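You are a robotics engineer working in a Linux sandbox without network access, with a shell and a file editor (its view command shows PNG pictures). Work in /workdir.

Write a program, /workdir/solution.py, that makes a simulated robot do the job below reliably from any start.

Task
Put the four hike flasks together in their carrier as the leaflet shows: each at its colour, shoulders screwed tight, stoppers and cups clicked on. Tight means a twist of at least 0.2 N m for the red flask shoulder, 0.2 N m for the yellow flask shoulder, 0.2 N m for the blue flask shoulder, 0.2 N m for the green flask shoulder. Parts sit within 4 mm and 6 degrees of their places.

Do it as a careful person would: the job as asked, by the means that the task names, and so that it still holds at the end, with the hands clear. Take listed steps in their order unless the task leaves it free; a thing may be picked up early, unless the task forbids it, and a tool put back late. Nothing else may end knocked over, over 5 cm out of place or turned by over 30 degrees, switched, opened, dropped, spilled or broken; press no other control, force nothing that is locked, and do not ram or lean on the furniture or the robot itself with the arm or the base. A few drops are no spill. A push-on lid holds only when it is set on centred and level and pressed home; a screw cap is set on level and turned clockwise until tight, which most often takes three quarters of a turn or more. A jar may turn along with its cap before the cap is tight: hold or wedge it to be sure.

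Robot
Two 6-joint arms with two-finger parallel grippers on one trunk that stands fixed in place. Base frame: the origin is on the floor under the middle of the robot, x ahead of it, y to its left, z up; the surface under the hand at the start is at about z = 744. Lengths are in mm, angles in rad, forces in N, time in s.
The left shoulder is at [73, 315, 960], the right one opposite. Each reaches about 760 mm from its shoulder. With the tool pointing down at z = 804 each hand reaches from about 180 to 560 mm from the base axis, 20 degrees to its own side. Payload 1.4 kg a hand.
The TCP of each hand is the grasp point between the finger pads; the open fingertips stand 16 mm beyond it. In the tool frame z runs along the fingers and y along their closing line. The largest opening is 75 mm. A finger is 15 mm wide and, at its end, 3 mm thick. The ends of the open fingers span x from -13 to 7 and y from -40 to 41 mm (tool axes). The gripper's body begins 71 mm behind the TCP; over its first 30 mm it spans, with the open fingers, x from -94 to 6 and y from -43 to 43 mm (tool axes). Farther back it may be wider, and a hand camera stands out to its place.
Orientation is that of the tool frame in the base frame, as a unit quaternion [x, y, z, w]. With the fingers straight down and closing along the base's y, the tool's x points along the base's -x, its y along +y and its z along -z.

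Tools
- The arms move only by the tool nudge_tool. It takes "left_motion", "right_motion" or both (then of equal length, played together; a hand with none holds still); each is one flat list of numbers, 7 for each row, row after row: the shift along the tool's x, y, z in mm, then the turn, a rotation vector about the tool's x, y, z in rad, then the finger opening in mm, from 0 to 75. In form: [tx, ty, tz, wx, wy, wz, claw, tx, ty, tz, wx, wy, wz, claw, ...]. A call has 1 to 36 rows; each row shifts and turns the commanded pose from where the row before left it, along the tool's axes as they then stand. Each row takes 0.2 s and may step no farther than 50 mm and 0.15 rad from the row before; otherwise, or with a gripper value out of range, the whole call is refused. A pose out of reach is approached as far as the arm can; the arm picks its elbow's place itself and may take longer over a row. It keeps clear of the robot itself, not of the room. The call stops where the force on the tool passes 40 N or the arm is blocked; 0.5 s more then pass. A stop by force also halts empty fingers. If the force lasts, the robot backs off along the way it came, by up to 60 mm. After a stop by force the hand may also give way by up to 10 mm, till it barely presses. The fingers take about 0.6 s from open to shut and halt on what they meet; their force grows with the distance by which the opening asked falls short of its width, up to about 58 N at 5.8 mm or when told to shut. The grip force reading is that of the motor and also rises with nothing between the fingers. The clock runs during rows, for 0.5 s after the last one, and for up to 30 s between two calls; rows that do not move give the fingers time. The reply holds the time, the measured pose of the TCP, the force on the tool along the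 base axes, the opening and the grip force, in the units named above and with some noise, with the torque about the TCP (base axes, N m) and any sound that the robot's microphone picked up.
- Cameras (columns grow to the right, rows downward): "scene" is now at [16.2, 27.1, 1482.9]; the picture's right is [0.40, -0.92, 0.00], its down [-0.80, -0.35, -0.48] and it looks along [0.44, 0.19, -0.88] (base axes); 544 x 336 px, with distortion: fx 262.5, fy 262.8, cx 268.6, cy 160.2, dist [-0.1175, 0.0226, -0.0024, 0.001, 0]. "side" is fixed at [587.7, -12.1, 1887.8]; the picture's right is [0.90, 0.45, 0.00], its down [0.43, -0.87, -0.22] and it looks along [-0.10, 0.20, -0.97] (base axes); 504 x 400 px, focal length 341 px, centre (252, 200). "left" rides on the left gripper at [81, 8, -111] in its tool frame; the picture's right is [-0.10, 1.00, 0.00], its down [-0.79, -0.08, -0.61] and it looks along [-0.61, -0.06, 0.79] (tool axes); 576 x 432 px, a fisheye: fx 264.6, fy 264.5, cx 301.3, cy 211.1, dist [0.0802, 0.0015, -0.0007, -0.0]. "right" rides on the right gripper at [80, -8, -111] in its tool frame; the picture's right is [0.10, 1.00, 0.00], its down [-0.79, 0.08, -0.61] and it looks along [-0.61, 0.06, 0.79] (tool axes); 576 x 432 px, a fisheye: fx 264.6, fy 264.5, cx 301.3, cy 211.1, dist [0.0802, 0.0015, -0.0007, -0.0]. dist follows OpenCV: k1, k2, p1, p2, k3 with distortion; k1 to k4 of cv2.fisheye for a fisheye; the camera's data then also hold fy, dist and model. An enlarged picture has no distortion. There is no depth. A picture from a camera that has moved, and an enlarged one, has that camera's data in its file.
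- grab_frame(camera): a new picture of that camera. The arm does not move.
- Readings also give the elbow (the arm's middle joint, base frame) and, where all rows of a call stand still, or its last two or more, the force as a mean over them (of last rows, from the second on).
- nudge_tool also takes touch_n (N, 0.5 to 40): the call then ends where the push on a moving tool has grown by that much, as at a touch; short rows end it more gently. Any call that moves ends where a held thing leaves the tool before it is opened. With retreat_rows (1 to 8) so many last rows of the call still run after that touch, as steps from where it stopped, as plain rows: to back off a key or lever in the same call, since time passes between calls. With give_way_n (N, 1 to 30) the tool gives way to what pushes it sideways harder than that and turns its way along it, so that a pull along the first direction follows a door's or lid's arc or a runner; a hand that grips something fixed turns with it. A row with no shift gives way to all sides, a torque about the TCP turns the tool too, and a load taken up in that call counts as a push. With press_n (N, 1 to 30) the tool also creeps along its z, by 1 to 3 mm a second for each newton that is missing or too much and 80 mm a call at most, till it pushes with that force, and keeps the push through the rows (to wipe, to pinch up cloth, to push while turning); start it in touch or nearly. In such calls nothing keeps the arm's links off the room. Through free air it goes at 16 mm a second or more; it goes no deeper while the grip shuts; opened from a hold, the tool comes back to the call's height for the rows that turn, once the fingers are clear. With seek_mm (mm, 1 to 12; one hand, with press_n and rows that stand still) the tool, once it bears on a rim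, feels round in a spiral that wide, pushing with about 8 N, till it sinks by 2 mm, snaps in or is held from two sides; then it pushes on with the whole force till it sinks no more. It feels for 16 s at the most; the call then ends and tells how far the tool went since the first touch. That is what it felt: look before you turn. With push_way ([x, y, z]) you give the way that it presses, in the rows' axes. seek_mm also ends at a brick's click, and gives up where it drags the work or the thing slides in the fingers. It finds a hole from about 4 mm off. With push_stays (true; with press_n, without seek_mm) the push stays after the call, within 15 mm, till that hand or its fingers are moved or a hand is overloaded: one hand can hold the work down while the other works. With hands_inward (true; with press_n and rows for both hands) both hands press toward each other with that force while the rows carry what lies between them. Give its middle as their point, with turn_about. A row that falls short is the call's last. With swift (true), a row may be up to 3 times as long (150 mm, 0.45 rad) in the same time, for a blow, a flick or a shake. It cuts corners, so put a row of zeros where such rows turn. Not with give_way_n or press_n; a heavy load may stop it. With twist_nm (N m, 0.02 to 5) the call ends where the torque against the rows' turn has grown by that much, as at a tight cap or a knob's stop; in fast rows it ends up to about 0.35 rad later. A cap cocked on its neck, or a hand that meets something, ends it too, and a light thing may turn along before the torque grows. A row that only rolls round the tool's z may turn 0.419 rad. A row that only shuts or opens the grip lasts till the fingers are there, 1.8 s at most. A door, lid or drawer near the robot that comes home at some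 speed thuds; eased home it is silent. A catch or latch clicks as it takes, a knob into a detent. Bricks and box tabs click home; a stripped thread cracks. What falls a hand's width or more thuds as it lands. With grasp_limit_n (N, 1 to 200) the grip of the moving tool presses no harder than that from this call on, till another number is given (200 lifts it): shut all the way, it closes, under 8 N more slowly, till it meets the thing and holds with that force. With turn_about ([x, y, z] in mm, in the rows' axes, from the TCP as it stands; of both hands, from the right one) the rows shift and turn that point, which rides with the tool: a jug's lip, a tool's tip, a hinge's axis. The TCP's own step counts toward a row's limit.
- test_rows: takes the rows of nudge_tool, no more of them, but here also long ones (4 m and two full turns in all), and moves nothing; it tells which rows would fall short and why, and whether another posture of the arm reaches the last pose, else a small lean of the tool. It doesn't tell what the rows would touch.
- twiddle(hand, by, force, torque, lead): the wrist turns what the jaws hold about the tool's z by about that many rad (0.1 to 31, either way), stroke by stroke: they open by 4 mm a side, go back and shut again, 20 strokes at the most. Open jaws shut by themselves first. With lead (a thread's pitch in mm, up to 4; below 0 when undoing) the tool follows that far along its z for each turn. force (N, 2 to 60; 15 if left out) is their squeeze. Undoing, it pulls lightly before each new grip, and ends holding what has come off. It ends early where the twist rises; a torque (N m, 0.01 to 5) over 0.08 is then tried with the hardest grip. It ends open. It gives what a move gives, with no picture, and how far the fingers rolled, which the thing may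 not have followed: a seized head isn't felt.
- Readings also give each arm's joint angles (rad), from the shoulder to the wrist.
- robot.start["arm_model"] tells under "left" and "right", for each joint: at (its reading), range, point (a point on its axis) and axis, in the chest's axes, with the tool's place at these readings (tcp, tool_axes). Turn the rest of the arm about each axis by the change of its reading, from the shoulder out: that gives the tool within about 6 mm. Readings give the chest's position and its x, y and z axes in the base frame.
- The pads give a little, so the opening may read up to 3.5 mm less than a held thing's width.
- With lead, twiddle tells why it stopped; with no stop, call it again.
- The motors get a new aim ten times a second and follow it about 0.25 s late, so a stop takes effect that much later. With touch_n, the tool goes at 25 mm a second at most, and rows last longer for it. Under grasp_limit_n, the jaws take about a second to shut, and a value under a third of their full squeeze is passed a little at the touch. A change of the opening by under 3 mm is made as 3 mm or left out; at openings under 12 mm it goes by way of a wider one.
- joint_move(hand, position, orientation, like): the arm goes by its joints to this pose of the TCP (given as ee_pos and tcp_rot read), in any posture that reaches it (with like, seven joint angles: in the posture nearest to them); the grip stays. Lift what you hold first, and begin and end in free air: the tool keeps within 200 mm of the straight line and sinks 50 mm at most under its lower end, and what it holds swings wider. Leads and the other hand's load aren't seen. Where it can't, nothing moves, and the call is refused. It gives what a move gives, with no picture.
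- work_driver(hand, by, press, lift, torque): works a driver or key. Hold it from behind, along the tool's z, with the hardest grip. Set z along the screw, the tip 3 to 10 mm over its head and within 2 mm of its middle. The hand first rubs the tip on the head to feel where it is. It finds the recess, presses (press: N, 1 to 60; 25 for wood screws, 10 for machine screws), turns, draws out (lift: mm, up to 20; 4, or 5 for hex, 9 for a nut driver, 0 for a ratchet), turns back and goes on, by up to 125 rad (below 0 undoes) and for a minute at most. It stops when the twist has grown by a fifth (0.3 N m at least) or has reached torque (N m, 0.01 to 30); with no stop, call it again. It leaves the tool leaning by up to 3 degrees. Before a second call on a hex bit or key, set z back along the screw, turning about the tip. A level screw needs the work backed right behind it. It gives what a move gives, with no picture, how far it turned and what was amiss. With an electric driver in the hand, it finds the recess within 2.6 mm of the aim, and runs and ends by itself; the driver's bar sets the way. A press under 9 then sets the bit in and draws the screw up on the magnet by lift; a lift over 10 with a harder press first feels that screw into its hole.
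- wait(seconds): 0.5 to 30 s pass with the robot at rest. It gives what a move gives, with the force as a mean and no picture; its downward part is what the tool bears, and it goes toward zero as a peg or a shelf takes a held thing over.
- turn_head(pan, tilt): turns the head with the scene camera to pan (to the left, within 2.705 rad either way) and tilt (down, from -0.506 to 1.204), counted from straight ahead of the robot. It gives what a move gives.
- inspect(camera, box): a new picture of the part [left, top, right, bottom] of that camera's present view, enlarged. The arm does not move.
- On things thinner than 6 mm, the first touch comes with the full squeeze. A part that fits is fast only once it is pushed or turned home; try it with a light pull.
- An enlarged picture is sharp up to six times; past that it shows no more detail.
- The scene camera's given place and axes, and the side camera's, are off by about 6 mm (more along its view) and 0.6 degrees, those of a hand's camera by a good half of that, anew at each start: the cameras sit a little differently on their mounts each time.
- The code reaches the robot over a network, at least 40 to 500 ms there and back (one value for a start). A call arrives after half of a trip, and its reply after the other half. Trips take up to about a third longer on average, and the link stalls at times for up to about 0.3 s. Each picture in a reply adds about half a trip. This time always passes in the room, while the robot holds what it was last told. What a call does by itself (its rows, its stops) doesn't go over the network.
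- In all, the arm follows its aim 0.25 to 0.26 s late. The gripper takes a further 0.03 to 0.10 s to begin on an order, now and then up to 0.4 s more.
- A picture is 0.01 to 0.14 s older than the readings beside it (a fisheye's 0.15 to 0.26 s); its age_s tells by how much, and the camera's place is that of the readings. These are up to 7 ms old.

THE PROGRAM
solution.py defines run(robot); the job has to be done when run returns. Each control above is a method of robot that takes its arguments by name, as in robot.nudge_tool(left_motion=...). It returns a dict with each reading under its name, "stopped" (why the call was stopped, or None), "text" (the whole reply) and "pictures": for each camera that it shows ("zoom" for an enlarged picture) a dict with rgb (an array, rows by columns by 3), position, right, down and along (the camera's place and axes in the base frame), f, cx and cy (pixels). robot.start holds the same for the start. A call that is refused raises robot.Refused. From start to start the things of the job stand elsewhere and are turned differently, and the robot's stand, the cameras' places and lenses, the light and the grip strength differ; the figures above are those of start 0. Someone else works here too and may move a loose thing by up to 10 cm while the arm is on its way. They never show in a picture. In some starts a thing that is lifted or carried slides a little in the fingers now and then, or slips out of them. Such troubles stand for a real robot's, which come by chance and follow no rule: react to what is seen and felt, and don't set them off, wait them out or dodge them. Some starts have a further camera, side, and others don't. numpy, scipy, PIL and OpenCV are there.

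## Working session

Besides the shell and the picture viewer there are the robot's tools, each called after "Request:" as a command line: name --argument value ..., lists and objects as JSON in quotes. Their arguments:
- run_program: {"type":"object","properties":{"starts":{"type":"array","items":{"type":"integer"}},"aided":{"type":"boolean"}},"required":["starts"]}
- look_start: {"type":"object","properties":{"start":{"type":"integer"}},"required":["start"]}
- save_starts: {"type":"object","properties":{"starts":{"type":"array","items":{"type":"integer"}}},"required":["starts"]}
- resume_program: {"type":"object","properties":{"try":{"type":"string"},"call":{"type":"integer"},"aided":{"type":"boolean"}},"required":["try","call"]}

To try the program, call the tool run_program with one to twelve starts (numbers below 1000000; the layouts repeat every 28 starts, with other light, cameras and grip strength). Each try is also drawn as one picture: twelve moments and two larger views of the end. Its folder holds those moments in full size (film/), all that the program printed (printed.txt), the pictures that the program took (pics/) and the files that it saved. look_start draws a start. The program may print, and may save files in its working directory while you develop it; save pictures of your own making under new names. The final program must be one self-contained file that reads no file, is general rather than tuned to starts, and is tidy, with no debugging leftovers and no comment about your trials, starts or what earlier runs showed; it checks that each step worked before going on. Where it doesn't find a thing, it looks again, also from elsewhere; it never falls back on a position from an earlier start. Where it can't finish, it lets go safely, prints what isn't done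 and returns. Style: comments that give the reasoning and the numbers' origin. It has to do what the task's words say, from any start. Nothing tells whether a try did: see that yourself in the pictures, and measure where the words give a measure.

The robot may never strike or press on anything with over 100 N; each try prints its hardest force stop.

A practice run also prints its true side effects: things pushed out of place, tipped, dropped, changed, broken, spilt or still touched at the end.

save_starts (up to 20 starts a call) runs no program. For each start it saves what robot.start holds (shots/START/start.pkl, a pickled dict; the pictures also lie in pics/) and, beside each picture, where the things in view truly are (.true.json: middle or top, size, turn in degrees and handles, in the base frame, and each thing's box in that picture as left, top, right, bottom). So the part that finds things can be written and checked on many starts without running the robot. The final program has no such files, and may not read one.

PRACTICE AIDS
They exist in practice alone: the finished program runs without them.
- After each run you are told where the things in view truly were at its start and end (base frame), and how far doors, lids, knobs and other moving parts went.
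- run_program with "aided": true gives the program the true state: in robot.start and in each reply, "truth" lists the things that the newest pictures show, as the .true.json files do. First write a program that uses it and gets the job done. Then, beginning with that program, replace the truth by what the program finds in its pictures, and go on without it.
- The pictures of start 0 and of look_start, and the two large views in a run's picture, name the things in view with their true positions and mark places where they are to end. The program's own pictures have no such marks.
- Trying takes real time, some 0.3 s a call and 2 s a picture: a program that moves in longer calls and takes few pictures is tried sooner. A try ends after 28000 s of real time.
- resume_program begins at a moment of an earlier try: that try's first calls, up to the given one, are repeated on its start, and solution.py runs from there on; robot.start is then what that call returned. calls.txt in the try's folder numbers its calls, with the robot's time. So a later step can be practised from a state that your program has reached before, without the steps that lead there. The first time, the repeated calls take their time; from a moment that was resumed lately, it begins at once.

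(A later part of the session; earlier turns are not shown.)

```bash
cd /workdir && ls -la . dev runs | head -100 && cat dev/kin.py dev/exp_base.py dev/exp2.py dev/e7.py
```

```text
.:
total 36
drwxr-xr-x  7 agent agent 4096 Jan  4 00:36 .
drwxr-xr-x 22 root  root  4096 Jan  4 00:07 ..
drwxr-xr-x  2 agent agent 4096 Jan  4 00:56 dev
drwxr-xr-x  2 agent agent 4096 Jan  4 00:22 pics
drwxr-xr-x 16 agent agent 4096 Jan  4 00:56 runs
drwxr-xr-x 16 agent agent 4096 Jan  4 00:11 shots
-rw-r--r--  1 agent agent 7997 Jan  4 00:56 solution.py
drwxr-xr-x  3 agent agent 4096 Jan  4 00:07 start0

dev:
total 176
drwxr-xr-x 2 agent agent  4096 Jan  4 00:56 .
drwxr-xr-x 7 agent agent  4096 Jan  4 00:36 ..
-rw-r--r-- 1 agent agent  1085 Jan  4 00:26 a1.py
-rw-r--r-- 1 agent agent   528 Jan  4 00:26 a2.py
-rw-r--r-- 1 agent agent  1491 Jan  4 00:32 a3.py
-rw-r--r-- 1 agent agent  1211 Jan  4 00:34 a4.py
-rw-r--r-- 1 agent agent  1345 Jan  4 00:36 a5.py
-rw-r--r-- 1 agent agent  1232 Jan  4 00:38 a6.py
-rw-r--r-- 1 agent agent 80730 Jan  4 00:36 cal.pkl
-rw-r--r-- 1 agent agent  1241 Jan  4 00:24 e1.py
-rw-r--r-- 1 agent agent  1006 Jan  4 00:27 e2.py
-rw-r--r-- 1 agent agent   855 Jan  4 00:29 e3.py
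-rw-r--r-- 1 agent agent   635 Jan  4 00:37 e4.py
-rw-r--r-- 1 agent agent  1371 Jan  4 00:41 e5.py
-rw-r--r-- 1 agent agent   897 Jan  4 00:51 e6.py
-rw-r--r-- 1 agent agent   684 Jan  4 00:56 e7.py
-rw-r--r-- 1 agent agent  2909 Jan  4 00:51 exp2.py
-rw-r--r-- 1 agent agent  2623 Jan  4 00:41 exp_base.py
-rw-r--r-- 1 agent agent  1781 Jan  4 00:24 kin.py
-rw-r--r-- 1 agent agent  1647 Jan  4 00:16 kin0.py
-rw-r--r-- 1 agent agent   659 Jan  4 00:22 mont.py
-rw-r--r-- 1 agent agent   136 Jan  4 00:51 show.sh
-rw-r--r-- 1 agent agent  9115 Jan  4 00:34 vis0.py

runs:
total 64
drwxr-xr-x 16 agent agent 4096 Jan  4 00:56 .
drwxr-xr-x  7 agent agent 4096 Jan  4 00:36 ..
drwxr-xr-x  4 agent agent 4096 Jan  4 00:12 002_start0
drwxr-xr-x  4 agent agent 4096 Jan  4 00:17 003_start0
drwxr-xr-x  4 agent agent 4096 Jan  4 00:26 004_start0
drwxr-xr-x  4 agent agent 4096 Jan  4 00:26 004_start3
drwxr-xr-x  4 agent agent 4096 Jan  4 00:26 004_start7
drwxr-xr-x  4 agent agent 4096 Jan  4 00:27 005_start0
drwxr-xr-x  4 agent agent 4096 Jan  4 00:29 006_start0
drwxr-xr-x  4 agent agent 4096 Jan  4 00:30 007_start0
drwxr-xr-x  4 agent agent 4096 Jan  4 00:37 008_start0
drwxr-xr-x  4 agent agent 4096 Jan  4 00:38 009_start0
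drwxr-xr-x  4 agent agent 4096 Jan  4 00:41 010_start0
drwxr-xr-x  4 agent agent 4096 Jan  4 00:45 011_start0
drwxr-xr-x  4 agent agent 4096 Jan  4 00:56 012_start0
drwxr-xr-x  4 agent agent 4096 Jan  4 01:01 013_start0
import numpy as np, time, pickle, cv2
from scipy.spatial.transform import Rotation as Rot
np.set_printoptions(precision=2,suppress=True,linewidth=170)
def rotm(v): return Rot.from_rotvec(v).as_matrix()
def rotv(R): return Rot.from_matrix(R).as_rotvec()
def rx(a): c,s=np.cos(a),np.sin(a); return np.array([[1,0,0],[0,c,-s],[0,s,c]])
def ry(a): c,s=np.cos(a),np.sin(a); return np.array([[c,0,s],[0,1,0],[-s,0,c]])
def rz(a): c,s=np.cos(a),np.sin(a); return np.array([[c,-s,0],[s,c,0],[0,0,1]])
def tool_R(az,tilt): return rz(az)@ry(np.pi-tilt)
BASE={'left':np.array([60.,300,960]),'right':np.array([60.,-300,960])}
TIP=np.array([44.,0,166.3]); FORE=np.array([-60.,0,245])
LO=np.array([-2.58,-1.535,0.035,-1.535,-1.535,-2.059]); HI=np.array([2.58,2.059,3.054,1.535,1.535,2.059])
def fk(h,q,full=False):
    R1=rz(q[0]); sh=BASE[h]+20*R1[:,0]; R2=R1@ry(q[1]); el=sh+264*R2[:,2]; R3=R2@ry(q[2]); wr=el+R3@FORE
    R4=R3@ry(q[3]); W=wr+74*R4[:,2]; R5=R4@rx(q[4]); R=R5@rz(q[5]); p=W+R@TIP
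    if full: return p,R,np.array([BASE[h],sh,el,wr,W,W]),np.array([R1[:,2],R1[:,1],R1[:,1],R1[:,1],R4[:,0],R[:,2]])
    return p,R
def jac(h,q):
    p,R,P,A=fk(h,q,True); return np.vstack([np.cross(A,p-P).T,A.T])
def ik(h,p,R,margin=0.0):
    W=np.asarray(p)-R@TIP-BASE[h]; a=np.arctan2(W[1],W[0]); M=rz(-a)@R
    phi=np.arctan2(M[0,2],M[2,2]); phi+=2*np.pi*(phi<-np.pi/2)
    u=np.hypot(W[0],W[1])-20-74*np.sin(phi); v=W[2]-74*np.cos(phi); L=np.hypot(60,245)
    c=(u*u+v*v-264**2-L*L)/(2*264*L)
    if abs(c)>1: return None
    e=np.arccos(c); q2=np.arctan2(u,v)-np.arctan2(L*np.sin(e),264+L*np.cos(e)); q3=e+np.arctan2(60,245)
    q=np.array([a,q2,q3,phi-q2-q3,-np.arcsin(np.clip(M[1,2],-1,1)),np.arctan2(M[1,0],M[1,1])])
    return q if np.all(q>=LO+margin) and np.all(q<=HI-margin) else None
LOG=[]
class Arm:
    def __init__(s,robot,h):
        s.robot=robot; s.h=h; s.take(robot.start); s.cmd=s.q.copy(); s.w=75
    def take(s,r):
        h=s.h; s.r=r; s.p=np.array(r[h+'_ee_pos']); s.R=Rot.from_quat(r[h+'_tcp_rot']).as_matrix(); s.q=ik(h,s.p,s.R,-1)
        s.F=np.array(r[h+'_wrist_force']); s.T=np.array(r[h+'_torque']); s.width=r[h+'_width']
    def play(s,qs,w=None,**kw):
        if w is not None: s.w=w
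        Q=[]; a=s.cmd
        for b in qs:
            (p0,R0),(p1,R1)=fk(s.h,a),fk(s.h,b); n=int(max(np.linalg.norm(p1-p0)/42,np.linalg.norm(rotv(R0.T@R1))/0.13))+1
            Q+=[a+(b-a)*i/n for i in range(1,n+1)]; a=b
        qs=Q
        for k in range(0,len(qs),36):
            p0,R0=fk(s.h,s.cmd); rows=[]
            for q in qs[k:k+36]:
                p,R=fk(s.h,q); rows+=list(R0.T@(p-p0))+list(rotv(R0.T@R))+[s.w]; p0,R0=p,R
            r=s.robot.nudge_tool(**{s.h+'_motion':[float(x) for x in rows]},**kw)
            s.cmd=q.copy(); s.take(r)
            LOG.append(dict(kind='move',h=s.h,cmd=s.cmd,q=s.q,r={k:v for k,v in r.items() if k!='pictures'}))
            if r['stopped']: print('STOP',r['stopped'])
        return r
    def to(s,q,hold=1,**kw):
        n=1
        while True:
            qs=[s.cmd+(q-s.cmd)*i/n for i in range(n+1)]; P=[fk(s.h,x) for x in qs]
            if all(np.linalg.norm(a[0]-b[0])<35 and np.linalg.norm(rotv(a[1].T@b[1]))<0.13 for a,b in zip(P,P[1:])): break
            n+=1
        return s.play(qs[1:]+[q]*hold,**kw)
    def go(s,p,az,tilt,**kw):
        q=ik(s.h,p,tool_R(az,tilt))
        assert q is not None,(p,az,tilt)
        return s.to(q,**kw)
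def pic(robot,arms,c,box=None,tag=''):
    r=robot.grab_frame(camera=c) if box is None else robot.inspect(camera=c,box=[int(b) for b in box])
    P=list(r['pictures'].values())[0]
    LOG.append(dict(kind='pic',cam=c,box=box,tag=tag,pic=P,truth=r.get('truth'),q={a.h:a.q for a in arms},cmd={a.h:a.cmd for a in arms},width={a.h:a.width for a in arms}))
    return P
def proj(P,X):
    d=np.asarray(X,float)-P['position']; x,y,z=d@P['right'],d@P['down'],d@P['along']
    if P.get('model')=='fisheye':
        r=np.hypot(x,y)+1e-9; t=np.arctan2(r,z); k=P['dist']; g=t*(1+k[0]*t**2+k[1]*t**4+k[2]*t**6+k[3]*t**8)/r; u,v=x*g,y*g
    else:
        u,v=x/z,y/z
        if 'dist' in P:
            k=P['dist']; r2=u*u+v*v; g=1+k[0]*r2+k[1]*r2**2+k[4]*r2**3
            u,v=u*g+2*k[2]*u*v+k[3]*(r2+2*u*u),v*g+k[2]*(r2+2*v*v)+2*k[3]*u*v
    return np.stack([P['f']*u+P['cx'],P.get('fy',P['f'])*v+P['cy']],-1)
def run(robot):
    try: main(robot)
    finally: pickle.dump(LOG,open('log.pkl','wb'))
    pass
OFF=np.array([4,-21,30,-30,3,-34])*1e-3
D=np.array([6,16,-16,17,11,11])*1e-3
KP=np.array([80,80,80,10,10,10.])
UP=np.array([0,0,1.])
class P:
    def __init__(s,robot):
        s.robot=robot; s.L=Arm(robot,'left'); s.R=Arm(robot,'right'); s.A=[s.L,s.R]; s.bias=np.array([0,0,-5,0,0,0])*1e-3
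        if s.L.width<72: s.L.w=0
    def tr(s,i): t=[t for t in s.L.r['truth']]; return t[i]
    def pose(s): return fk('left',s.L.q+OFF)
    def q(s,p,R):
        q=ik('left',p,R); assert q is not None,(p,R); return q-OFF+s.bias
    def rep(s,tag,*idx):
        L=s.L; p,R=s.pose(); extra=[x for x in L.r['text'].split('\n') if not x.startswith(('left','right','chest','head','t:'))]
        print(tag,'p',p.round(1),'e',((L.cmd-s.bias-L.q)*1e3).round().astype(int),'F',L.F,'T',L.T,'w',L.width,L.r['left_grip_force'],*[(s.tr(i)['centre'],s.tr(i)['yaw'],s.tr(i)['tilt']) for i in idx],*extra)
    def line(s,p,R,step=25,hold=1,**kw):
        p0,R0=fk('left',s.L.cmd+OFF-s.bias); v=rotv(R0.T@R); n=int(max(1,np.ceil(np.linalg.norm(p-p0)/step),np.ceil(np.linalg.norm(v)/0.1)))
        return s.L.play([s.q(p0+(p-p0)*i/n,R0@rotm(v*i/n)) for i in list(range(1,n+1))+[n]*hold],**kw)
    def settle(s,a=1.7,b=0.3,N=20):
        q=s.L.cmd.copy(); s.L.play([q+D*(a-(a-b)*i/N)*(1 if i//2%2 else -1) for i in range(N)]+[q,q])
    def sync(s):
        L=s.L; p,R=fk('left',L.cmd); t=L.r['t']; r=s.robot.joint_move(hand='left',position=[float(x) for x in p],orientation=[float(x) for x in Rot.from_matrix(R).as_quat()]); L.take(r); s.rep('sync %.1f'%(r['t']-t))
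    def shot(s,tag):
        pic(s.robot,s.A,'left',[130,0,470,300],tag)
    def pick(s,i,zg,tilt,w=75,limit=200,daz=0,top=1020):
        t=s.tr(i); p=np.array([*t['centre'][:2],t['foot_top_z'][0]+zg]); R=tool_R(np.arctan2(p[1]-300,p[0]-60)+daz,tilt)
        s.line(np.r_[p[:2],top],R,w=w); s.line(p+50*UP,R); s.settle(); s.bias=s.L.cmd-s.L.q; s.shot('pre'); s.line(p,R,10); s.settle(); s.rep('at',i); s.shot('at')
        s.L.play([s.L.cmd]*4,w=0,grasp_limit_n=limit); s.rep('shut',i); s.shot('shut')
        s.line(p+40*UP,R,10); s.rep('lift',i); s.line(np.r_[p[:2],top],R); s.rep('up',i); s.shot('up')
    def align(s,i,c,R):
        # bring the middle of thing i to c
        for k in range(3):
            p,R0=s.pose(); off=R0.T@(np.array(s.tr(i)['centre'])-p); g=c-R@off
            if k==0: s.line(np.r_[g[:2],max(p[2],g[2])],R)
            s.line(g,R,15); s.settle(); b=s.L.cmd-s.L.q; s.rep('align',i); s.bias=b
        s.shot('align')
    def push(s,F,N=8,a=1.0,q0=None,T=(0,0,0)):
        q=q0+jac('left',s.L.q).T@np.r_[0,0,-F/1000,T]/KP
        s.L.play([q+D*a*(1 if i//2%2 else -1) for i in range(N)]+[q,q])
    def free(s,w=75):
        s.L.play([s.L.q+s.bias]*2); s.L.play([s.L.cmd]*3,w=w); p,R=s.pose(); s.line(p+45*UP,R,10)
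def well(s,k):
    t=s.tr(0); return np.array([*t['centre'][:2],t['foot_top_z'][0]])+rz(np.radians(t['yaw']))@[-120+80*k,10,0]
def main(robot):
    s=P(robot); L=s.L; W=well(s,1)
    s.sync()
    c=np.array(s.tr(12)['centre'])+[.5,.3,0]; p0,R0=s.pose(); F=10
    def q_at(a,F,dz=0):
        q=s.q(c+rz(-a)@(p0-c)+dz*UP,rz(-a)@R0); return q+jac('left',q).T@np.r_[0,0,-F/1000,0,0,0]/KP
    for k in range(7):
        for a in (0.4,.8,1.2,1.6):
            L.play([q_at(x,F) for x in np.linspace(a-.4,a,6)]+[q_at(a,F)]*2); s.rep('k%d a%.1f'%(k,a),12,3)
        L.play([q_at(1.6,0)]*2); L.play([L.cmd]*2,w=75)
        p0[2]+=s.tr(12)['centre'][2]-c[2]; c[2]=s.tr(12)['centre'][2]
        L.play([q_at(x,0,3) for x in np.linspace(1.6,0,16)]+[q_at(0,0)]); s.settle(1.2,.4,12); L.play([L.cmd]*3,w=0)
    s.shot('end')
```

```bash
cd /workdir && cat dev/vis0.py && tail -5 runs/013_start0/calls.txt && tail -30 runs/013_start0/printed.txt
```

```text
def frame(R=np.eye(3),p=(0,0,0)):
    T=np.eye(4); T[:3,:3]=R; T[:3,3]=p; return T
def inv(T): return frame(T[:3,:3].T,-T[:3,:3].T@T[:3,3])
def apply(T,X): return np.asarray(X)@T[:3,:3].T+T[:3,3]
def unit(v): v=np.asarray(v,float); return v/(np.linalg.norm(v,axis=-1,keepdims=True)+1e-12)
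def twist(x,c):
    R=rotm(x[3:]); return frame(R,c+x[:3]-R@c)
def untwist(T,c): return np.r_[apply(T,c)-c,rotv(T[:3,:3])]
class View:
    def __init__(s,P):
        s.P=P; s.rgb=P['rgb']; s.h,s.w=s.rgb.shape[:2]; s.f=P['f']
        s.T=frame(Rot.from_matrix(np.column_stack([P['right'],P['down'],P['along']])).as_matrix(),P['position'])
        L=np.log(cv2.GaussianBlur(s.rgb.astype(np.float32),(0,0),0.8)+14)
        C=L@np.array([[1/3,1/3,1/3],[.6,-.6,0],[.3,.3,-.6]],np.float32).T
        s.gx=cv2.Scharr(C,-1,1,0)/32; s.gy=cv2.Scharr(C,-1,0,1)/32
    def pix(s,X):
        P=s.P; x,y,z=np.moveaxis(X,-1,0)
        if P.get('model')=='fisheye':
            r=np.hypot(x,y)+1e-9; t=np.arctan2(r,z); k=P['dist']; g=t*(1+k[0]*t**2+k[1]*t**4+k[2]*t**6+k[3]*t**8)/r; u,v=x*g,y*g
        else:
            z=np.maximum(z,1); u,v=x/z,y/z
            if 'dist' in P:
                k=P['dist']; r2=u*u+v*v; g=1+k[0]*r2+k[1]*r2**2+k[4]*r2**3
                u,v=u*g+2*k[2]*u*v+k[3]*(r2+2*u*u),v*g+k[2]*(r2+2*v*v)+2*k[3]*u*v
        return np.stack([P['f']*u+P['cx'],P.get('fy',P['f'])*v+P['cy']],-1)-0.5
    def project(s,X): return s.pix(apply(inv(s.T),X))
    def inside(s,uv,m=2): return (uv[...,0]>m)&(uv[...,0]<s.w-1-m)&(uv[...,1]>m)&(uv[...,1]<s.h-1-m)
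def sample(im,uv):
    uv=uv.astype(np.float32); return cv2.remap(im,uv[...,0],uv[...,1],cv2.INTER_LINEAR)
class Turned:
    def __init__(s,prof,sharp):
        s.prof=np.array(prof,float); s.sharp=sharp; s.h=s.prof[:,1].max(); s.r=s.prof[:,0].max()
    def hides(s,X,eye):
        # exact crossing of the sight lines with each cone of the profile
        d=eye-X; L=np.linalg.norm(d,axis=1); d=d/L[:,None]
        a,b=s.prof[:-1],s.prof[1:]; dz=b[:,1]-a[:,1]; dz=np.where(abs(dz)<0.02,0.02,dz); m=((b[:,0]-a[:,0])/dz)[:,None]
        r0=a[:,:1]+m*(X[:,2]-a[:,1:]); r1=m*d[:,2]
        A=d[:,0]**2+d[:,1]**2-r1**2; B=X[:,0]*d[:,0]+X[:,1]*d[:,1]-r0*r1; C=X[:,0]**2+X[:,1]**2-r0**2
        D=B*B-A*C; out=np.zeros(len(X),bool); root=np.sqrt(np.maximum(D,0))
        for sg in (-1,1):
            t=(-B+sg*root)/(A+1e-12); u=(X[:,2]+t*d[:,2]-a[:,1:])/dz[:,None]
            out|=((D>0)&(t>0.7)&(t<L)&(u>=0)&(u<=1)).any(0)
        return out
    def contour(s,eye,step):
        rho,h,az=np.hypot(eye[0],eye[1]),eye[2],np.arctan2(eye[1],eye[0]); P=s.prof
        t=unit(np.diff(P,axis=0)); n=np.c_[t[:,1],-t[:,0]]
        X=[];T=[];K=[]
        for i in range(len(t)):
            if n[i,0]>0.05:
                c=(P[i,0]-n[i,1]*(h-P[i,1])/n[i,0])/rho; k=int(round(np.linalg.norm(P[i+1]-P[i])/step))
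                if abs(c)<1 and k:
                    u=(np.arange(k)+.5)/k; rz_=P[i]+u[:,None]*(P[i+1]-P[i])
                    for a in (az+np.arccos(c),az-np.arccos(c)):
                        e=np.array([[np.cos(a),np.sin(a),0],[0,0,1]]); X.append(rz_@e); T.append(np.tile(t[i]@e,(k,1))); K.append(i+u)
            if i and P[i,0]>0:
                k=int(2*np.pi*P[i,0]/step); a=(np.arange(k)+.5)*2*np.pi/k
                f=[n[j,0]*(rho*np.cos(a)-P[i,0])+n[j,1]*(h-P[i,1])>0 for j in (i-1,i)]
                convex=t[i-1,0]*t[i,1]-t[i-1,1]*t[i,0]>0
                a=a[((f[0]!=f[1])&convex)|(f[0]&f[1]&(i in s.sharp))]+az
                X.append(np.c_[P[i,0]*np.cos(a),P[i,0]*np.sin(a),0*a+P[i,1]]); T.append(np.c_[-np.sin(a),np.cos(a),0*a]); K.append(0*a+i)
        return np.vstack(X),np.vstack(T),np.concatenate(K)
SH={'case':Turned([(0,0),(27.5,0),(29.75,2.5),(29.75,112),(26.6,112),(26.6,125),(24.2,125.4),(24.2,3),(0,3)],[6]),
 'liner':Turned([(0,0),(20,0),(22.2,1.5),(23,4),(23,116),(15.5,128),(15.5,145.6),(12.5,145.6),(12.5,3),(0,3)],[7]),
 'stopper':Turned([(0,0),(9.5,0),(12,4.5),(12,7),(12,11.5),(12,15),(15.5,15),(15.6,29),(14.3,30.4),(0,30.4)],[3,4]),
 'shoulder':Turned([(27,14),(27,0),(29.75,0),(29.75,15),(26.5,15),(26.5,24),(19,40),(16,40),(16,28),(27,14)],[3,6,7]),
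 'cup':Turned([(0,44),(25,44),(27,0),(29.75,0),(29.75,10),(28.5,44),(26.5,47),(0,47)],[6])}
WELLS=np.array([[-120,10],[-40,10],[40,10],[120,10.]])
class Carrier:
    h=40
    def hides(s,X,eye):
        d=eye-X; lo=(np.array([-164.7,-53.7,0])-X)/(d+1e-9); hi=(np.array([164.7,53.7,39.7])-X)/(d+1e-9)
        t0=np.minimum(lo,hi).max(1); t1=np.maximum(lo,hi).min(1)
        top=X+d*hi[:,2:]
        well=((np.linalg.norm(top[:,None,:2]-WELLS,axis=2)<32)&(np.linalg.norm(X[:,None,:2]-WELLS,axis=2)<32)).any(1)
        return (t1>np.maximum(t0,0))&(t0<1)&~well
    def contour(s,eye,step):
        X=[];T=[];K=[]
        def loop(P,kk):
            P=np.array(P,float)
            for j,(a,b) in enumerate(zip(P,np.roll(P,-1,0))):
                k=max(1,int(np.linalg.norm(b-a)/step/1.5)); X.append(a+(np.arange(k)[:,None]+.5)/k*(b-a)); T.append(np.tile(unit(b-a),(k,1))); K.append(np.full(k,kk+j))
        loop([(-165,-54,40),(165,-54,40),(165,54,40),(-165,54,40)],0)
        for x,y in WELLS:
            loop([(x-28,-49.5,40.3),(x+28,-49.5,40.3),(x+28,-28.5,40.3),(x-28,-28.5,40.3)],4)
            loop([(x-28,-54.3,10),(x+28,-54.3,10),(x+28,-54.3,30),(x-28,-54.3,30)],8)
            k=int(200/step); a=np.arange(k)*2*np.pi/k; e=np.c_[np.cos(a),np.sin(a),0*a]
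            face=((eye-[x,y,40]-32.5*e)*([0,0,1]-e)).sum(1)>0
            X.append(np.array([x,y,40])+32.5*e-2*face[:,None]*(e+[0,0,1])); T.append(np.c_[-e[:,1],e[:,0],0*a]); K.append(12+face)
        return np.vstack(X),np.vstack(T),np.concatenate(K)
SH['carrier']=Carrier()
def outline(view,items,others=(),px=5):
    eye=view.T[:3,3]; Xs=[];Ts=[];Ks=[];Is=[]
    for i,(k,T) in enumerate(items):
        e=apply(inv(T),eye); X,Tn,K=SH[k].contour(e,np.clip(px*np.linalg.norm(e)/view.f,1,6))
        Xs.append(apply(T,X)); Ts.append(Tn@T[:3,:3].T); Ks.append(K); Is.append(np.full(len(K),i))
    X,Tn,K,I=np.vstack(Xs),np.vstack(Ts),np.concatenate(Ks),np.concatenate(Is)
    ok=view.inside(view.project(X),-40)
    X,Tn,K,I=X[ok],Tn[ok],K[ok],I[ok]; ok=np.ones(len(X),bool)
    for k,T in list(items)+list(others): ok&=~SH[k].hides(apply(inv(T),X),apply(inv(T),eye))
    return X[ok],Tn[ok],K[ok],I[ok]
def normals(view,X,Tn):
    uv=view.project(X); t=unit(view.project(X+0.1*Tn)-uv); return uv,np.c_[t[:,1],-t[:,0]]
def edges(view,uv,n,reach):
    k=np.arange(-reach-1,reach+2); P=uv[:,None]+k[None,:,None]*n[:,None]; t=np.c_[-n[:,1],n[:,0]]
    gx=sum(sample(view.gx,P+o*t[:,None]) for o in (-1.5,0,1.5))/3; gy=sum(sample(view.gy,P+o*t[:,None]) for o in (-1.5,0,1.5))/3
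    a=np.linalg.norm(gx*n[:,None,:1]+gy*n[:,None,1:],axis=2); b=np.linalg.norm(gx*t[:,None,:1]+gy*t[:,None,1:],axis=2)
    m=a[:,1:-1]; peak=(m>a[:,:-2])&(m>=a[:,2:])
    g=np.maximum(m-2*b[:,1:-1]-0.004,0)*peak
    off=k[1:-1]+0.5*(a[:,2:]-a[:,:-2])/np.maximum(2*m-a[:,2:]-a[:,:-2],1e-6)*peak
    return off,g/(g+0.04)
def shift_search(view,uv,n,reach):
    S=np.zeros((2*reach+1,2*reach+1),np.float32); b=np.round(np.arctan2(n[:,1],n[:,0])/np.pi*12).astype(int)%12
    for j in range(12):
        c,s=np.cos(j*np.pi/12),np.sin(j*np.pi/12)
        g=np.maximum(np.linalg.norm(view.gx*c+view.gy*s,axis=2)-1.5*np.linalg.norm(view.gy*c-view.gx*s,axis=2),0).astype(np.float32)
        g=cv2.GaussianBlur(cv2.dilate(g/(g+0.04),np.ones((3,3))),(0,0),1.2); g=np.pad(g,reach+50)
        for u,v in np.round(uv[b==j]).astype(int)+50: S+=g[v:v+2*reach+1,u:u+2*reach+1]
    v,u=np.unravel_index(S.argmax(),S.shape); return np.array([u-reach,v-reach]),S.max()/len(uv)
def fit(view,items,c,sig,x=None,reaches=(10,7,5,3,3,2,2),others=()):
    x=np.zeros(6) if x is None else x.copy(); Pr=np.diag(1/np.array(sig)**2)
    for reach in reaches:
        M=twist(x,c); X,Tn,K,I=outline(view,[(k,M@T) for k,T in items],others)
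        uv,n=normals(view,X,Tn); ok=view.inside(uv,3); X,uv,n,K,I=X[ok],uv[ok],n[ok],K[ok],I[ok]
        off,g=edges(view,uv,n,reach+2)
        G=np.stack([((view.project(X+0.1*e)-uv)*n).sum(1)*10 for e in np.eye(3)],1); Jm=np.hstack([G,np.cross(X-c-x[:3],G)])
        dx=np.zeros(6)
        for it in range(4):
            sg=reach*(0.6 if it<2 else 0.4)
            r=off-(Jm@dx)[:,None]; w=g**2*np.exp(-.5*(r/sg)**2); j=w.argmax(1); ar=np.arange(len(j)); w=w[ar,j]; w=w/(w+0.1); o=off[ar,j]
            W=w/(0.5*reach)**2; H=Jm.T@(W[:,None]*Jm)
            dx=np.linalg.solve(H+Pr,Jm.T@(W*o)-Pr@x)
        x=untwist(twist(dx,c+x[:3])@M,c)
    r=o-Jm@dx
    return dict(x=x,M=twist(x,c),H=H,r=r,w=w,uv=uv+n*(Jm@dx)[:,None],n=n,K=K,I=I,G=G,J=Jm,X=X,score=np.mean((abs(r)<1.2)&(w>0.2)))
def draw(view,res,s=2):
    im=cv2.resize(view.rgb[...,::-1],None,fx=s,fy=s,interpolation=cv2.INTER_CUBIC)
    for F in res:
        for (u,v),r,w in zip((F['uv']+.5)*s-.5,F['r'],F['w']):
            cv2.circle(im,(int(round(u)),int(round(v))),1,(0,255,0) if abs(r)<1.2 and w>.2 else (255,0,255),-1)
    return im
def true_items(T): return [(t['name'].split()[-1],frame(rz(np.radians(t['yaw'])),[*t['centre'][:2],t['foot_top_z'][0]])) for t in T]
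207 445.7 s nudge_tool
208 450.0 s nudge_tool
209 453.6 s nudge_tool
210 455.6 s nudge_tool
211 455.9 s inspect
sync 1.1 p [501.6 228.7 889.6] e [0 2 5 3 3 1] F [1.4 0.  3.1] T [-0.06  0.14  0.02] w 58.1 58.3
k0 a0.4 p [501.8 228.5 888. ] e [ 1 40 52 19 15 18] F [ 6.  -0.5 11.5] T [-0.11  0.08  0.13] w 58.1 58.1 ([501.0, 228.0, 891.0], -17.0, 0) ([501.0, 228.0, 814.0], 81.0, 0)
k0 a0.8 p [502.  228.2 887.9] e [ 1 40 52 25 11 16] F [ 1.6 -0.9 10.7] T [-0.15  0.08  0.11] w 58.1 57.8 ([501.0, 228.0, 890.0], -40.0, 0) ([501.0, 228.0, 814.0], 81.0, 0)
k0 a1.2 p [501.  228.5 887.8] e [ 1 55 25 48  8 19] F [-3.1 -0.1  8. ] T [-0.06  0.1   0.09] w 58.1 57.3 ([500.0, 228.0, 890.0], -63.0, 1) ([501.0, 228.0, 814.0], 80.0, 1)
k0 a1.6 p [500.7 227.6 888. ] e [ 4 59 18 46  5 23] F [-3.9  0.1  7.7] T [-0.1   0.09  0.09] w 58.1 57.6 ([499.0, 228.0, 890.0], -86.0, 1) ([500.0, 228.0, 814.0], 80.0, 1)
k1 a0.4 p [503.1 227.7 890.5] e [ 2 47 54 21 16 17] F [ 4.  -0.2 12.4] T [-0.21 -0.01  0.11] w 57.8 57.9 ([501.0, 227.0, 890.0], -108.0, 1) ([501.0, 228.0, 814.0], 77.0, 1)
k1 a0.8 p [503.7 226.7 890.3] e [ 3 43 60 23 11 24] F [ 5.5 -0.9 11.6] T [-0.13  0.05  0.1 ] w 57.8 57.9 ([502.0, 227.0, 890.0], -131.0, 1) ([501.0, 228.0, 814.0], 75.0, 1)
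k1 a1.2 p [502.1 227.2 889.9] e [ 0 60 30 46 -1 23] F [-4.4  0.6  8.7] T [-0.14  0.04  0.13] w 57.8 58.0 ([500.0, 227.0, 890.0], -154.0, 1) ([501.0, 228.0, 814.0], 75.0, 1)
k1 a1.6 p [501.1 226.3 889.8] e [ 3 59 29 35 -6 20] F [-6.7  0.2  7.9] T [-0.11  0.06  0.05] w 57.8 58.2 ([499.0, 227.0, 890.0], -177.0, 2) ([500.0, 228.0, 815.0], 74.0, 1)
k2 a0.4 p [503.  228.  889.1] e [ 2 45 56 18 18 21] F [ 4.4 -1.2 11.8] T [-0.2  -0.02  0.14] w 57.8 58.1 ([502.0, 227.0, 889.0], 161.0, 1) ([502.0, 228.0, 814.0], 73.0, 1)
k2 a0.8 p [502.9 227.8 888.7] e [ 0 45 55 24  7 15] F [ 4.3 -0.7 13.2] T [-0.15  0.07  0.07] w 57.8 57.5 ([502.0, 227.0, 889.0], 138.0, 1) ([502.0, 228.0, 814.0], 73.0, 1)
k2 a1.2 p [501.2 227.3 888.8] e [ 2 59 32 40  4 20] F [-4.7  1.7  8.4] T [-0.11  0.04  0.11] w 57.8 57.6 ([500.0, 227.0, 889.0], 115.0, 1) ([501.0, 228.0, 814.0], 73.0, 1)
k2 a1.6 p [500.4 227.2 888.9] e [ 3 64 22 38 -2 17] F [-6.6  0.2  7.4] T [-0.1   0.09  0.07] w 57.8 58.2 ([499.0, 227.0, 889.0], 92.0, 1) ([500.0, 228.0, 815.0], 72.0, 1)
k3 a0.4 p [502.8 228.1 888.1] e [ 3 43 60 13 21 20] F [ 4.8 -1.7 12.5] T [-0.18  0.    0.09] w 57.8 57.3 ([502.0, 228.0, 888.0], 70.0, 1) ([502.0, 228.0, 814.0], 71.0, 0)
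k3 a0.8 p [502.9 228.  888. ] e [ 2 43 59 19 13 18] F [ 4.5 -1.1 11.3] T [-0.2   0.06  0.1 ] w 57.8 57.9 ([502.0, 228.0, 888.0], 47.0, 1) ([502.0, 228.0, 814.0], 71.0, 0)
k3 a1.2 p [501.7 227.6 887.9] e [ 2 57 35 39  6 20] F [-4.7  0.3  8.5] T [-0.09  0.07  0.11] w 57.8 57.8 ([501.0, 228.0, 888.0], 24.0, 1) ([501.0, 228.0, 814.0], 71.0, 1)
k3 a1.6 p [501.5 227.6 887.9] e [ 1 58 32 32 -2 18] F [-7.6  0.3  7.4] T [-0.11  0.07  0.09] w 57.8 58.3 ([500.0, 228.0, 888.0], 1.0, 1) ([501.0, 228.0, 814.0], 71.0, 1)
k4 a0.4 p [502.3 227.9 888.9] e [ 3 47 55 15 19 18] F [ 4.6 -0.5 12.5] T [-0.19  0.04  0.1 ] w 58.1 58.1 ([502.0, 227.0, 888.0], -22.0, 1) ([501.0, 228.0, 815.0], 68.0, 1)
k4 a0.8 p [502.5 227.7 888.6] e [ 1 47 55 22 10 20] F [ 3.6 -1.2 13.4] T [-0.18  0.04  0.14] w 58.1 57.9 ([502.0, 227.0, 888.0], -44.0, 1) ([502.0, 228.0, 814.0], 67.0, 1)
k4 a1.2 p [500.7 227.3 888.3] e [ 2 59 34 35  2 20] F [-6.1  1.1  8.3] T [-0.18 -0.02  0.15] w 58.1 58.2 ([500.0, 227.0, 888.0], -67.0, 1) ([501.0, 228.0, 814.0], 66.0, 1)
k4 a1.6 p [499.6 227.2 888.4] e [ 4 67 20 37  0 20] F [-6.4  0.5  7.6] T [-0.11  0.04  0.09] w 58.1 57.8 ([499.0, 226.0, 888.0], -90.0, 2) ([500.0, 228.0, 815.0], 65.0, 2)
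k5 a0.4 p [501.8 228.2 888.2] e [ 1 54 46 22 14 20] F [ 3.9 -1.2 12.3] T [-0.25 -0.06  0.17] w 58.1 57.7 ([502.0, 228.0, 887.0], -112.0, 1) ([502.0, 229.0, 814.0], 65.0, 1)
k5 a0.8 p [501.6 227.5 888.3] e [ 2 53 48 24 10 19] F [ 2.7 -0.2 10.3] T [-0.19 -0.03  0.13] w 58.1 57.9 ([502.0, 227.0, 887.0], -135.0, 1) ([501.0, 228.0, 814.0], 64.0, 1)
k5 a1.2 p [500.4 227.8 888. ] e [ 3 67 23 45  7 21] F [-6.6  0.   8.1] T [-0.11  0.04  0.15] w 58.1 58.2 ([500.0, 226.0, 887.0], -158.0, 1) ([501.0, 228.0, 815.0], 64.0, 1)
k5 a1.6 p [500.6 228.2 887.7] e [-1 61 30 30 -6 20] F [-6.6  0.2  8.1] T [-0.1   0.07  0.12] w 58.1 57.1 ([500.0, 227.0, 887.0], 179.0, 1) ([501.0, 228.0, 814.0], 63.0, 1)
k6 a0.4 p [502.5 227.9 887.2] e [ 2 50 52 19 16 21] F [ 4.3 -1.3 12.5] T [-0.22 -0.06  0.13] w 58.1 58.2 ([502.0, 227.0, 886.0], 157.0, 1) ([502.0, 228.0, 814.0], 63.0, 1)
k6 a0.8 p [502.4 227.3 887. ] e [ 2 50 52 24  8 19] F [ 2.6 -0.2 11. ] T [-0.17 -0.05  0.12] w 58.1 58.6 ([502.0, 227.0, 886.0], 134.0, 1) ([501.0, 228.0, 814.0], 62.0, 1)
k6 a1.2 p [501.  227.6 887. ] e [ 2 62 31 40  6 22] F [-6.4  0.1  8.1] T [-0.13  0.04  0.07] w 58.1 57.4 ([500.0, 227.0, 886.0], 111.0, 1) ([501.0, 228.0, 814.0], 61.0, 1)
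k6 a1.6 p [500.3 227.  887. ] e [ 3 68 20 40  0 25] F [-6.3  0.   8.1] T [-0.08  0.06  0.13] w 58.1 58.1 ([499.0, 226.0, 886.0], 88.0, 2) ([500.0, 228.0, 815.0], 61.0, 2)
```

View /workdir/start0/pics/000_scene.png

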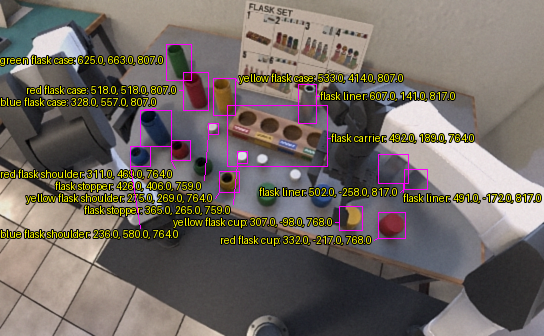

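Request:
resume_program --try "013_start0" --call 211 --aided true

```text
start 0: the program ran to its end; ended at 606 s after 65 calls; force stops 0; side effects: flask shoulder yellow is still touched; picture: runs/014_start0/film.png
truly, at the start (base frame, mm): flask carrier middle [492.0, 189.0, 764.0], turned -88.0 degrees; red flask case middle [518.0, 518.0, 807.0], turned 1.0 degrees; flask liner middle [502.0, -258.0, 817.0], turned 17.0 degrees; yellow flask case middle [533.0, 414.0, 807.0], turned 107.0 degrees; flask liner middle [607.0, 141.0, 817.0], turned 63.0 degrees; blue flask case middle [328.0, 557.0, 807.0], turned -89.0 degrees; flask liner middle [491.0, -172.0, 817.0], turned -16.0 degrees; green flask case middle [625.0, 663.0, 807.0], turned 148.0 degrees; flask liner middle [509.0, -71.0, 817.0], turned -71.0 degrees; red flask shoulder middle [311.0, 469.0, 764.0], turned -5.0 degrees; flask stopper middle [426.0, 406.0, 759.0], turned 69.0 degrees; red flask cup middle [332.0, -217.0, 768.0], turned -93.0 degrees; yellow flask shoulder middle [275.0, 269.0, 764.0], turned 17.0 degrees; flask stopper middle [365.0, 265.0, 759.0], turned -75.0 degrees; yellow flask cup middle [307.0, -98.0, 768.0], turned 30.0 degrees; blue flask shoulder middle [236.0, 580.0, 764.0], turned -11.0 degrees
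truly, at the end (base frame, mm): flask carrier middle [492.0, 189.0, 764.0], turned -88.0 degrees; red flask case middle [518.0, 518.0, 807.0], turned 1.0 degrees; flask liner middle [502.0, -258.0, 817.0], turned 17.0 degrees; yellow flask case middle [502.0, 228.0, 814.0], turned -108.0 degrees; flask liner middle [502.0, 228.0, 830.0], turned -122.0 degrees; blue flask case middle [328.0, 557.0, 807.0], turned -89.0 degrees; flask liner middle [491.0, -172.0, 817.0], turned -16.0 degrees; green flask case middle [625.0, 663.0, 807.0], turned 148.0 degrees; flask liner middle [509.0, -71.0, 817.0], turned -71.0 degrees; red flask shoulder middle [311.0, 469.0, 764.0], turned -5.0 degrees; flask stopper middle [426.0, 406.0, 759.0], turned 69.0 degrees; red flask cup middle [332.0, -217.0, 768.0], turned -93.0 degrees; yellow flask shoulder middle [502.0, 228.0, 885.0], turned 175.0 degrees; flask stopper middle [365.0, 265.0, 759.0], turned -75.0 degrees; yellow flask cup middle [307.0, -98.0, 768.0], turned 30.0 degrees; blue flask shoulder middle [236.0, 580.0, 764.0], turned -11.0 degrees
8] w 58.1 57.6 ([502.0, 229.0, 885.0], 133.0, 0) ([502.0, 229.0, 814.0], -150.0, 0)
k3 a1.2 p [502.4 227.2 890.5] e [ 3 66 23 56 -1 50] F [-6.   0.3  8.2] T [-0.2   0.07  0.37] w 58.1 57.4 ([501.0, 228.0, 885.0], 110.0, 0) ([501.0, 228.0, 814.0], -173.0, 0)
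k3 a1.6 p [502.1 227.  890.8] e [ 5 65 25 42 -9 51] F [-6.7 -0.4  7.7] T [-0.18  0.06  0.34] w 58.1 57.8 ([500.0, 228.0, 885.0], 87.0, 1) ([501.0, 228.0, 814.0], 164.0, 1)
k4 a0.4 p [500.9 228.6 891.2] e [ 3 47 60  3 23 50] F [ 3.8 -1.3 12.2] T [-0.13 -0.06  0.42] w 58.8 58.1 ([502.0, 229.0, 885.0], 66.0, 0) ([501.0, 230.0, 814.0], 143.0, 0)
k4 a0.8 p [500.8 228.2 891.1] e [ 5 50 55 15 19 52] F [ 3.4 -1.1 12.3] T [-0.18  0.04  0.4 ] w 58.8 57.7 ([501.0, 229.0, 885.0], 43.0, 0) ([501.0, 229.0, 814.0], 120.0, 0)
k4 a1.2 p [500.8 228.  890.9] e [ 5 63 30 40  7 49] F [-6.4  0.8  8.8] T [-0.16 -0.02  0.33] w 58.8 57.7 ([501.0, 228.0, 885.0], 19.0, 0) ([501.0, 228.0, 814.0], 96.0, 0)
k4 a1.6 p [500.9 228.4 891. ] e [ 3 67 23 38 -6 50] F [-5.3  1.1  8.8] T [-0.13  0.13  0.33] w 58.8 57.7 ([500.0, 228.0, 885.0], -3.0, 0) ([501.0, 228.0, 814.0], 74.0, 0)
k5 a0.4 p [501.5 228.6 891.5] e [ 2 49 57  8 23 53] F [ 4.2 -1.2 12.2] T [-0.15 -0.02  0.44] w 58.8 57.9 ([502.0, 229.0, 885.0], -24.0, 0) ([502.0, 229.0, 814.0], 53.0, 0)
k5 a0.8 p [501.8 228.5 891.4] e [ 3 49 58 16 14 47] F [ 2.1 -0.4 10.6] T [-0.14  0.08  0.31] w 58.5 58.5 ([501.0, 229.0, 885.0], -48.0, 0) ([502.0, 229.0, 814.0], 29.0, 0)
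k5 a1.2 p [501.2 228.3 891.2] e [ 3 63 31 40  4 49] F [-6.3  0.4  7.7] T [-0.15  0.01  0.33] w 58.5 57.6 ([501.0, 228.0, 885.0], -71.0, 0) ([501.0, 228.0, 814.0], 6.0, 0)
k5 a1.6 p [501.3 228.3 891.5] e [ 3 68 23 39 -7 52] F [-7.   0.4  7. ] T [-0.13  0.06  0.42] w 58.5 58.1 ([500.0, 228.0, 885.0], -94.0, 1) ([501.0, 228.0, 814.0], -17.0, 0)
k6 a0.4 p [500.1 227.9 889.7] e [ 4 51 48 14 23 53] F [ 4.6 -1.1 12.2] T [-0.16  0.04  0.4 ] w 58.8 57.8 ([502.0, 229.0, 885.0], -114.0, 0) ([501.0, 230.0, 814.0], -37.0, 0)
k6 a0.8 p [500.6 228.1 889.8] e [ 6 49 51 20 21 51] F [ 3.8 -0.6 10.8] T [-0.18 -0.01  0.37] w 58.8 58.0 ([502.0, 228.0, 885.0], -137.0, 1) ([501.0, 229.0, 814.0], -60.0, 1)
k6 a1.2 p [500.  228.  889.5] e [ 6 63 25 44 10 51] F [-6.1  0.4  8.3] T [-0.15  0.09  0.44] w 58.5 58.1 ([500.0, 228.0, 885.0], -160.0, 0) ([501.0, 228.0, 814.0], -83.0, 0)
k6 a1.6 p [500.3 228.5 889.8] e [ 6 67 19 41  1 47] F [-6.7  0.   8.1] T [-0.13  0.02  0.36] w 58.5 58.1 ([500.0, 228.0, 885.0], 177.0, 1) ([501.0, 228.0, 814.0], -106.0, 1)
```

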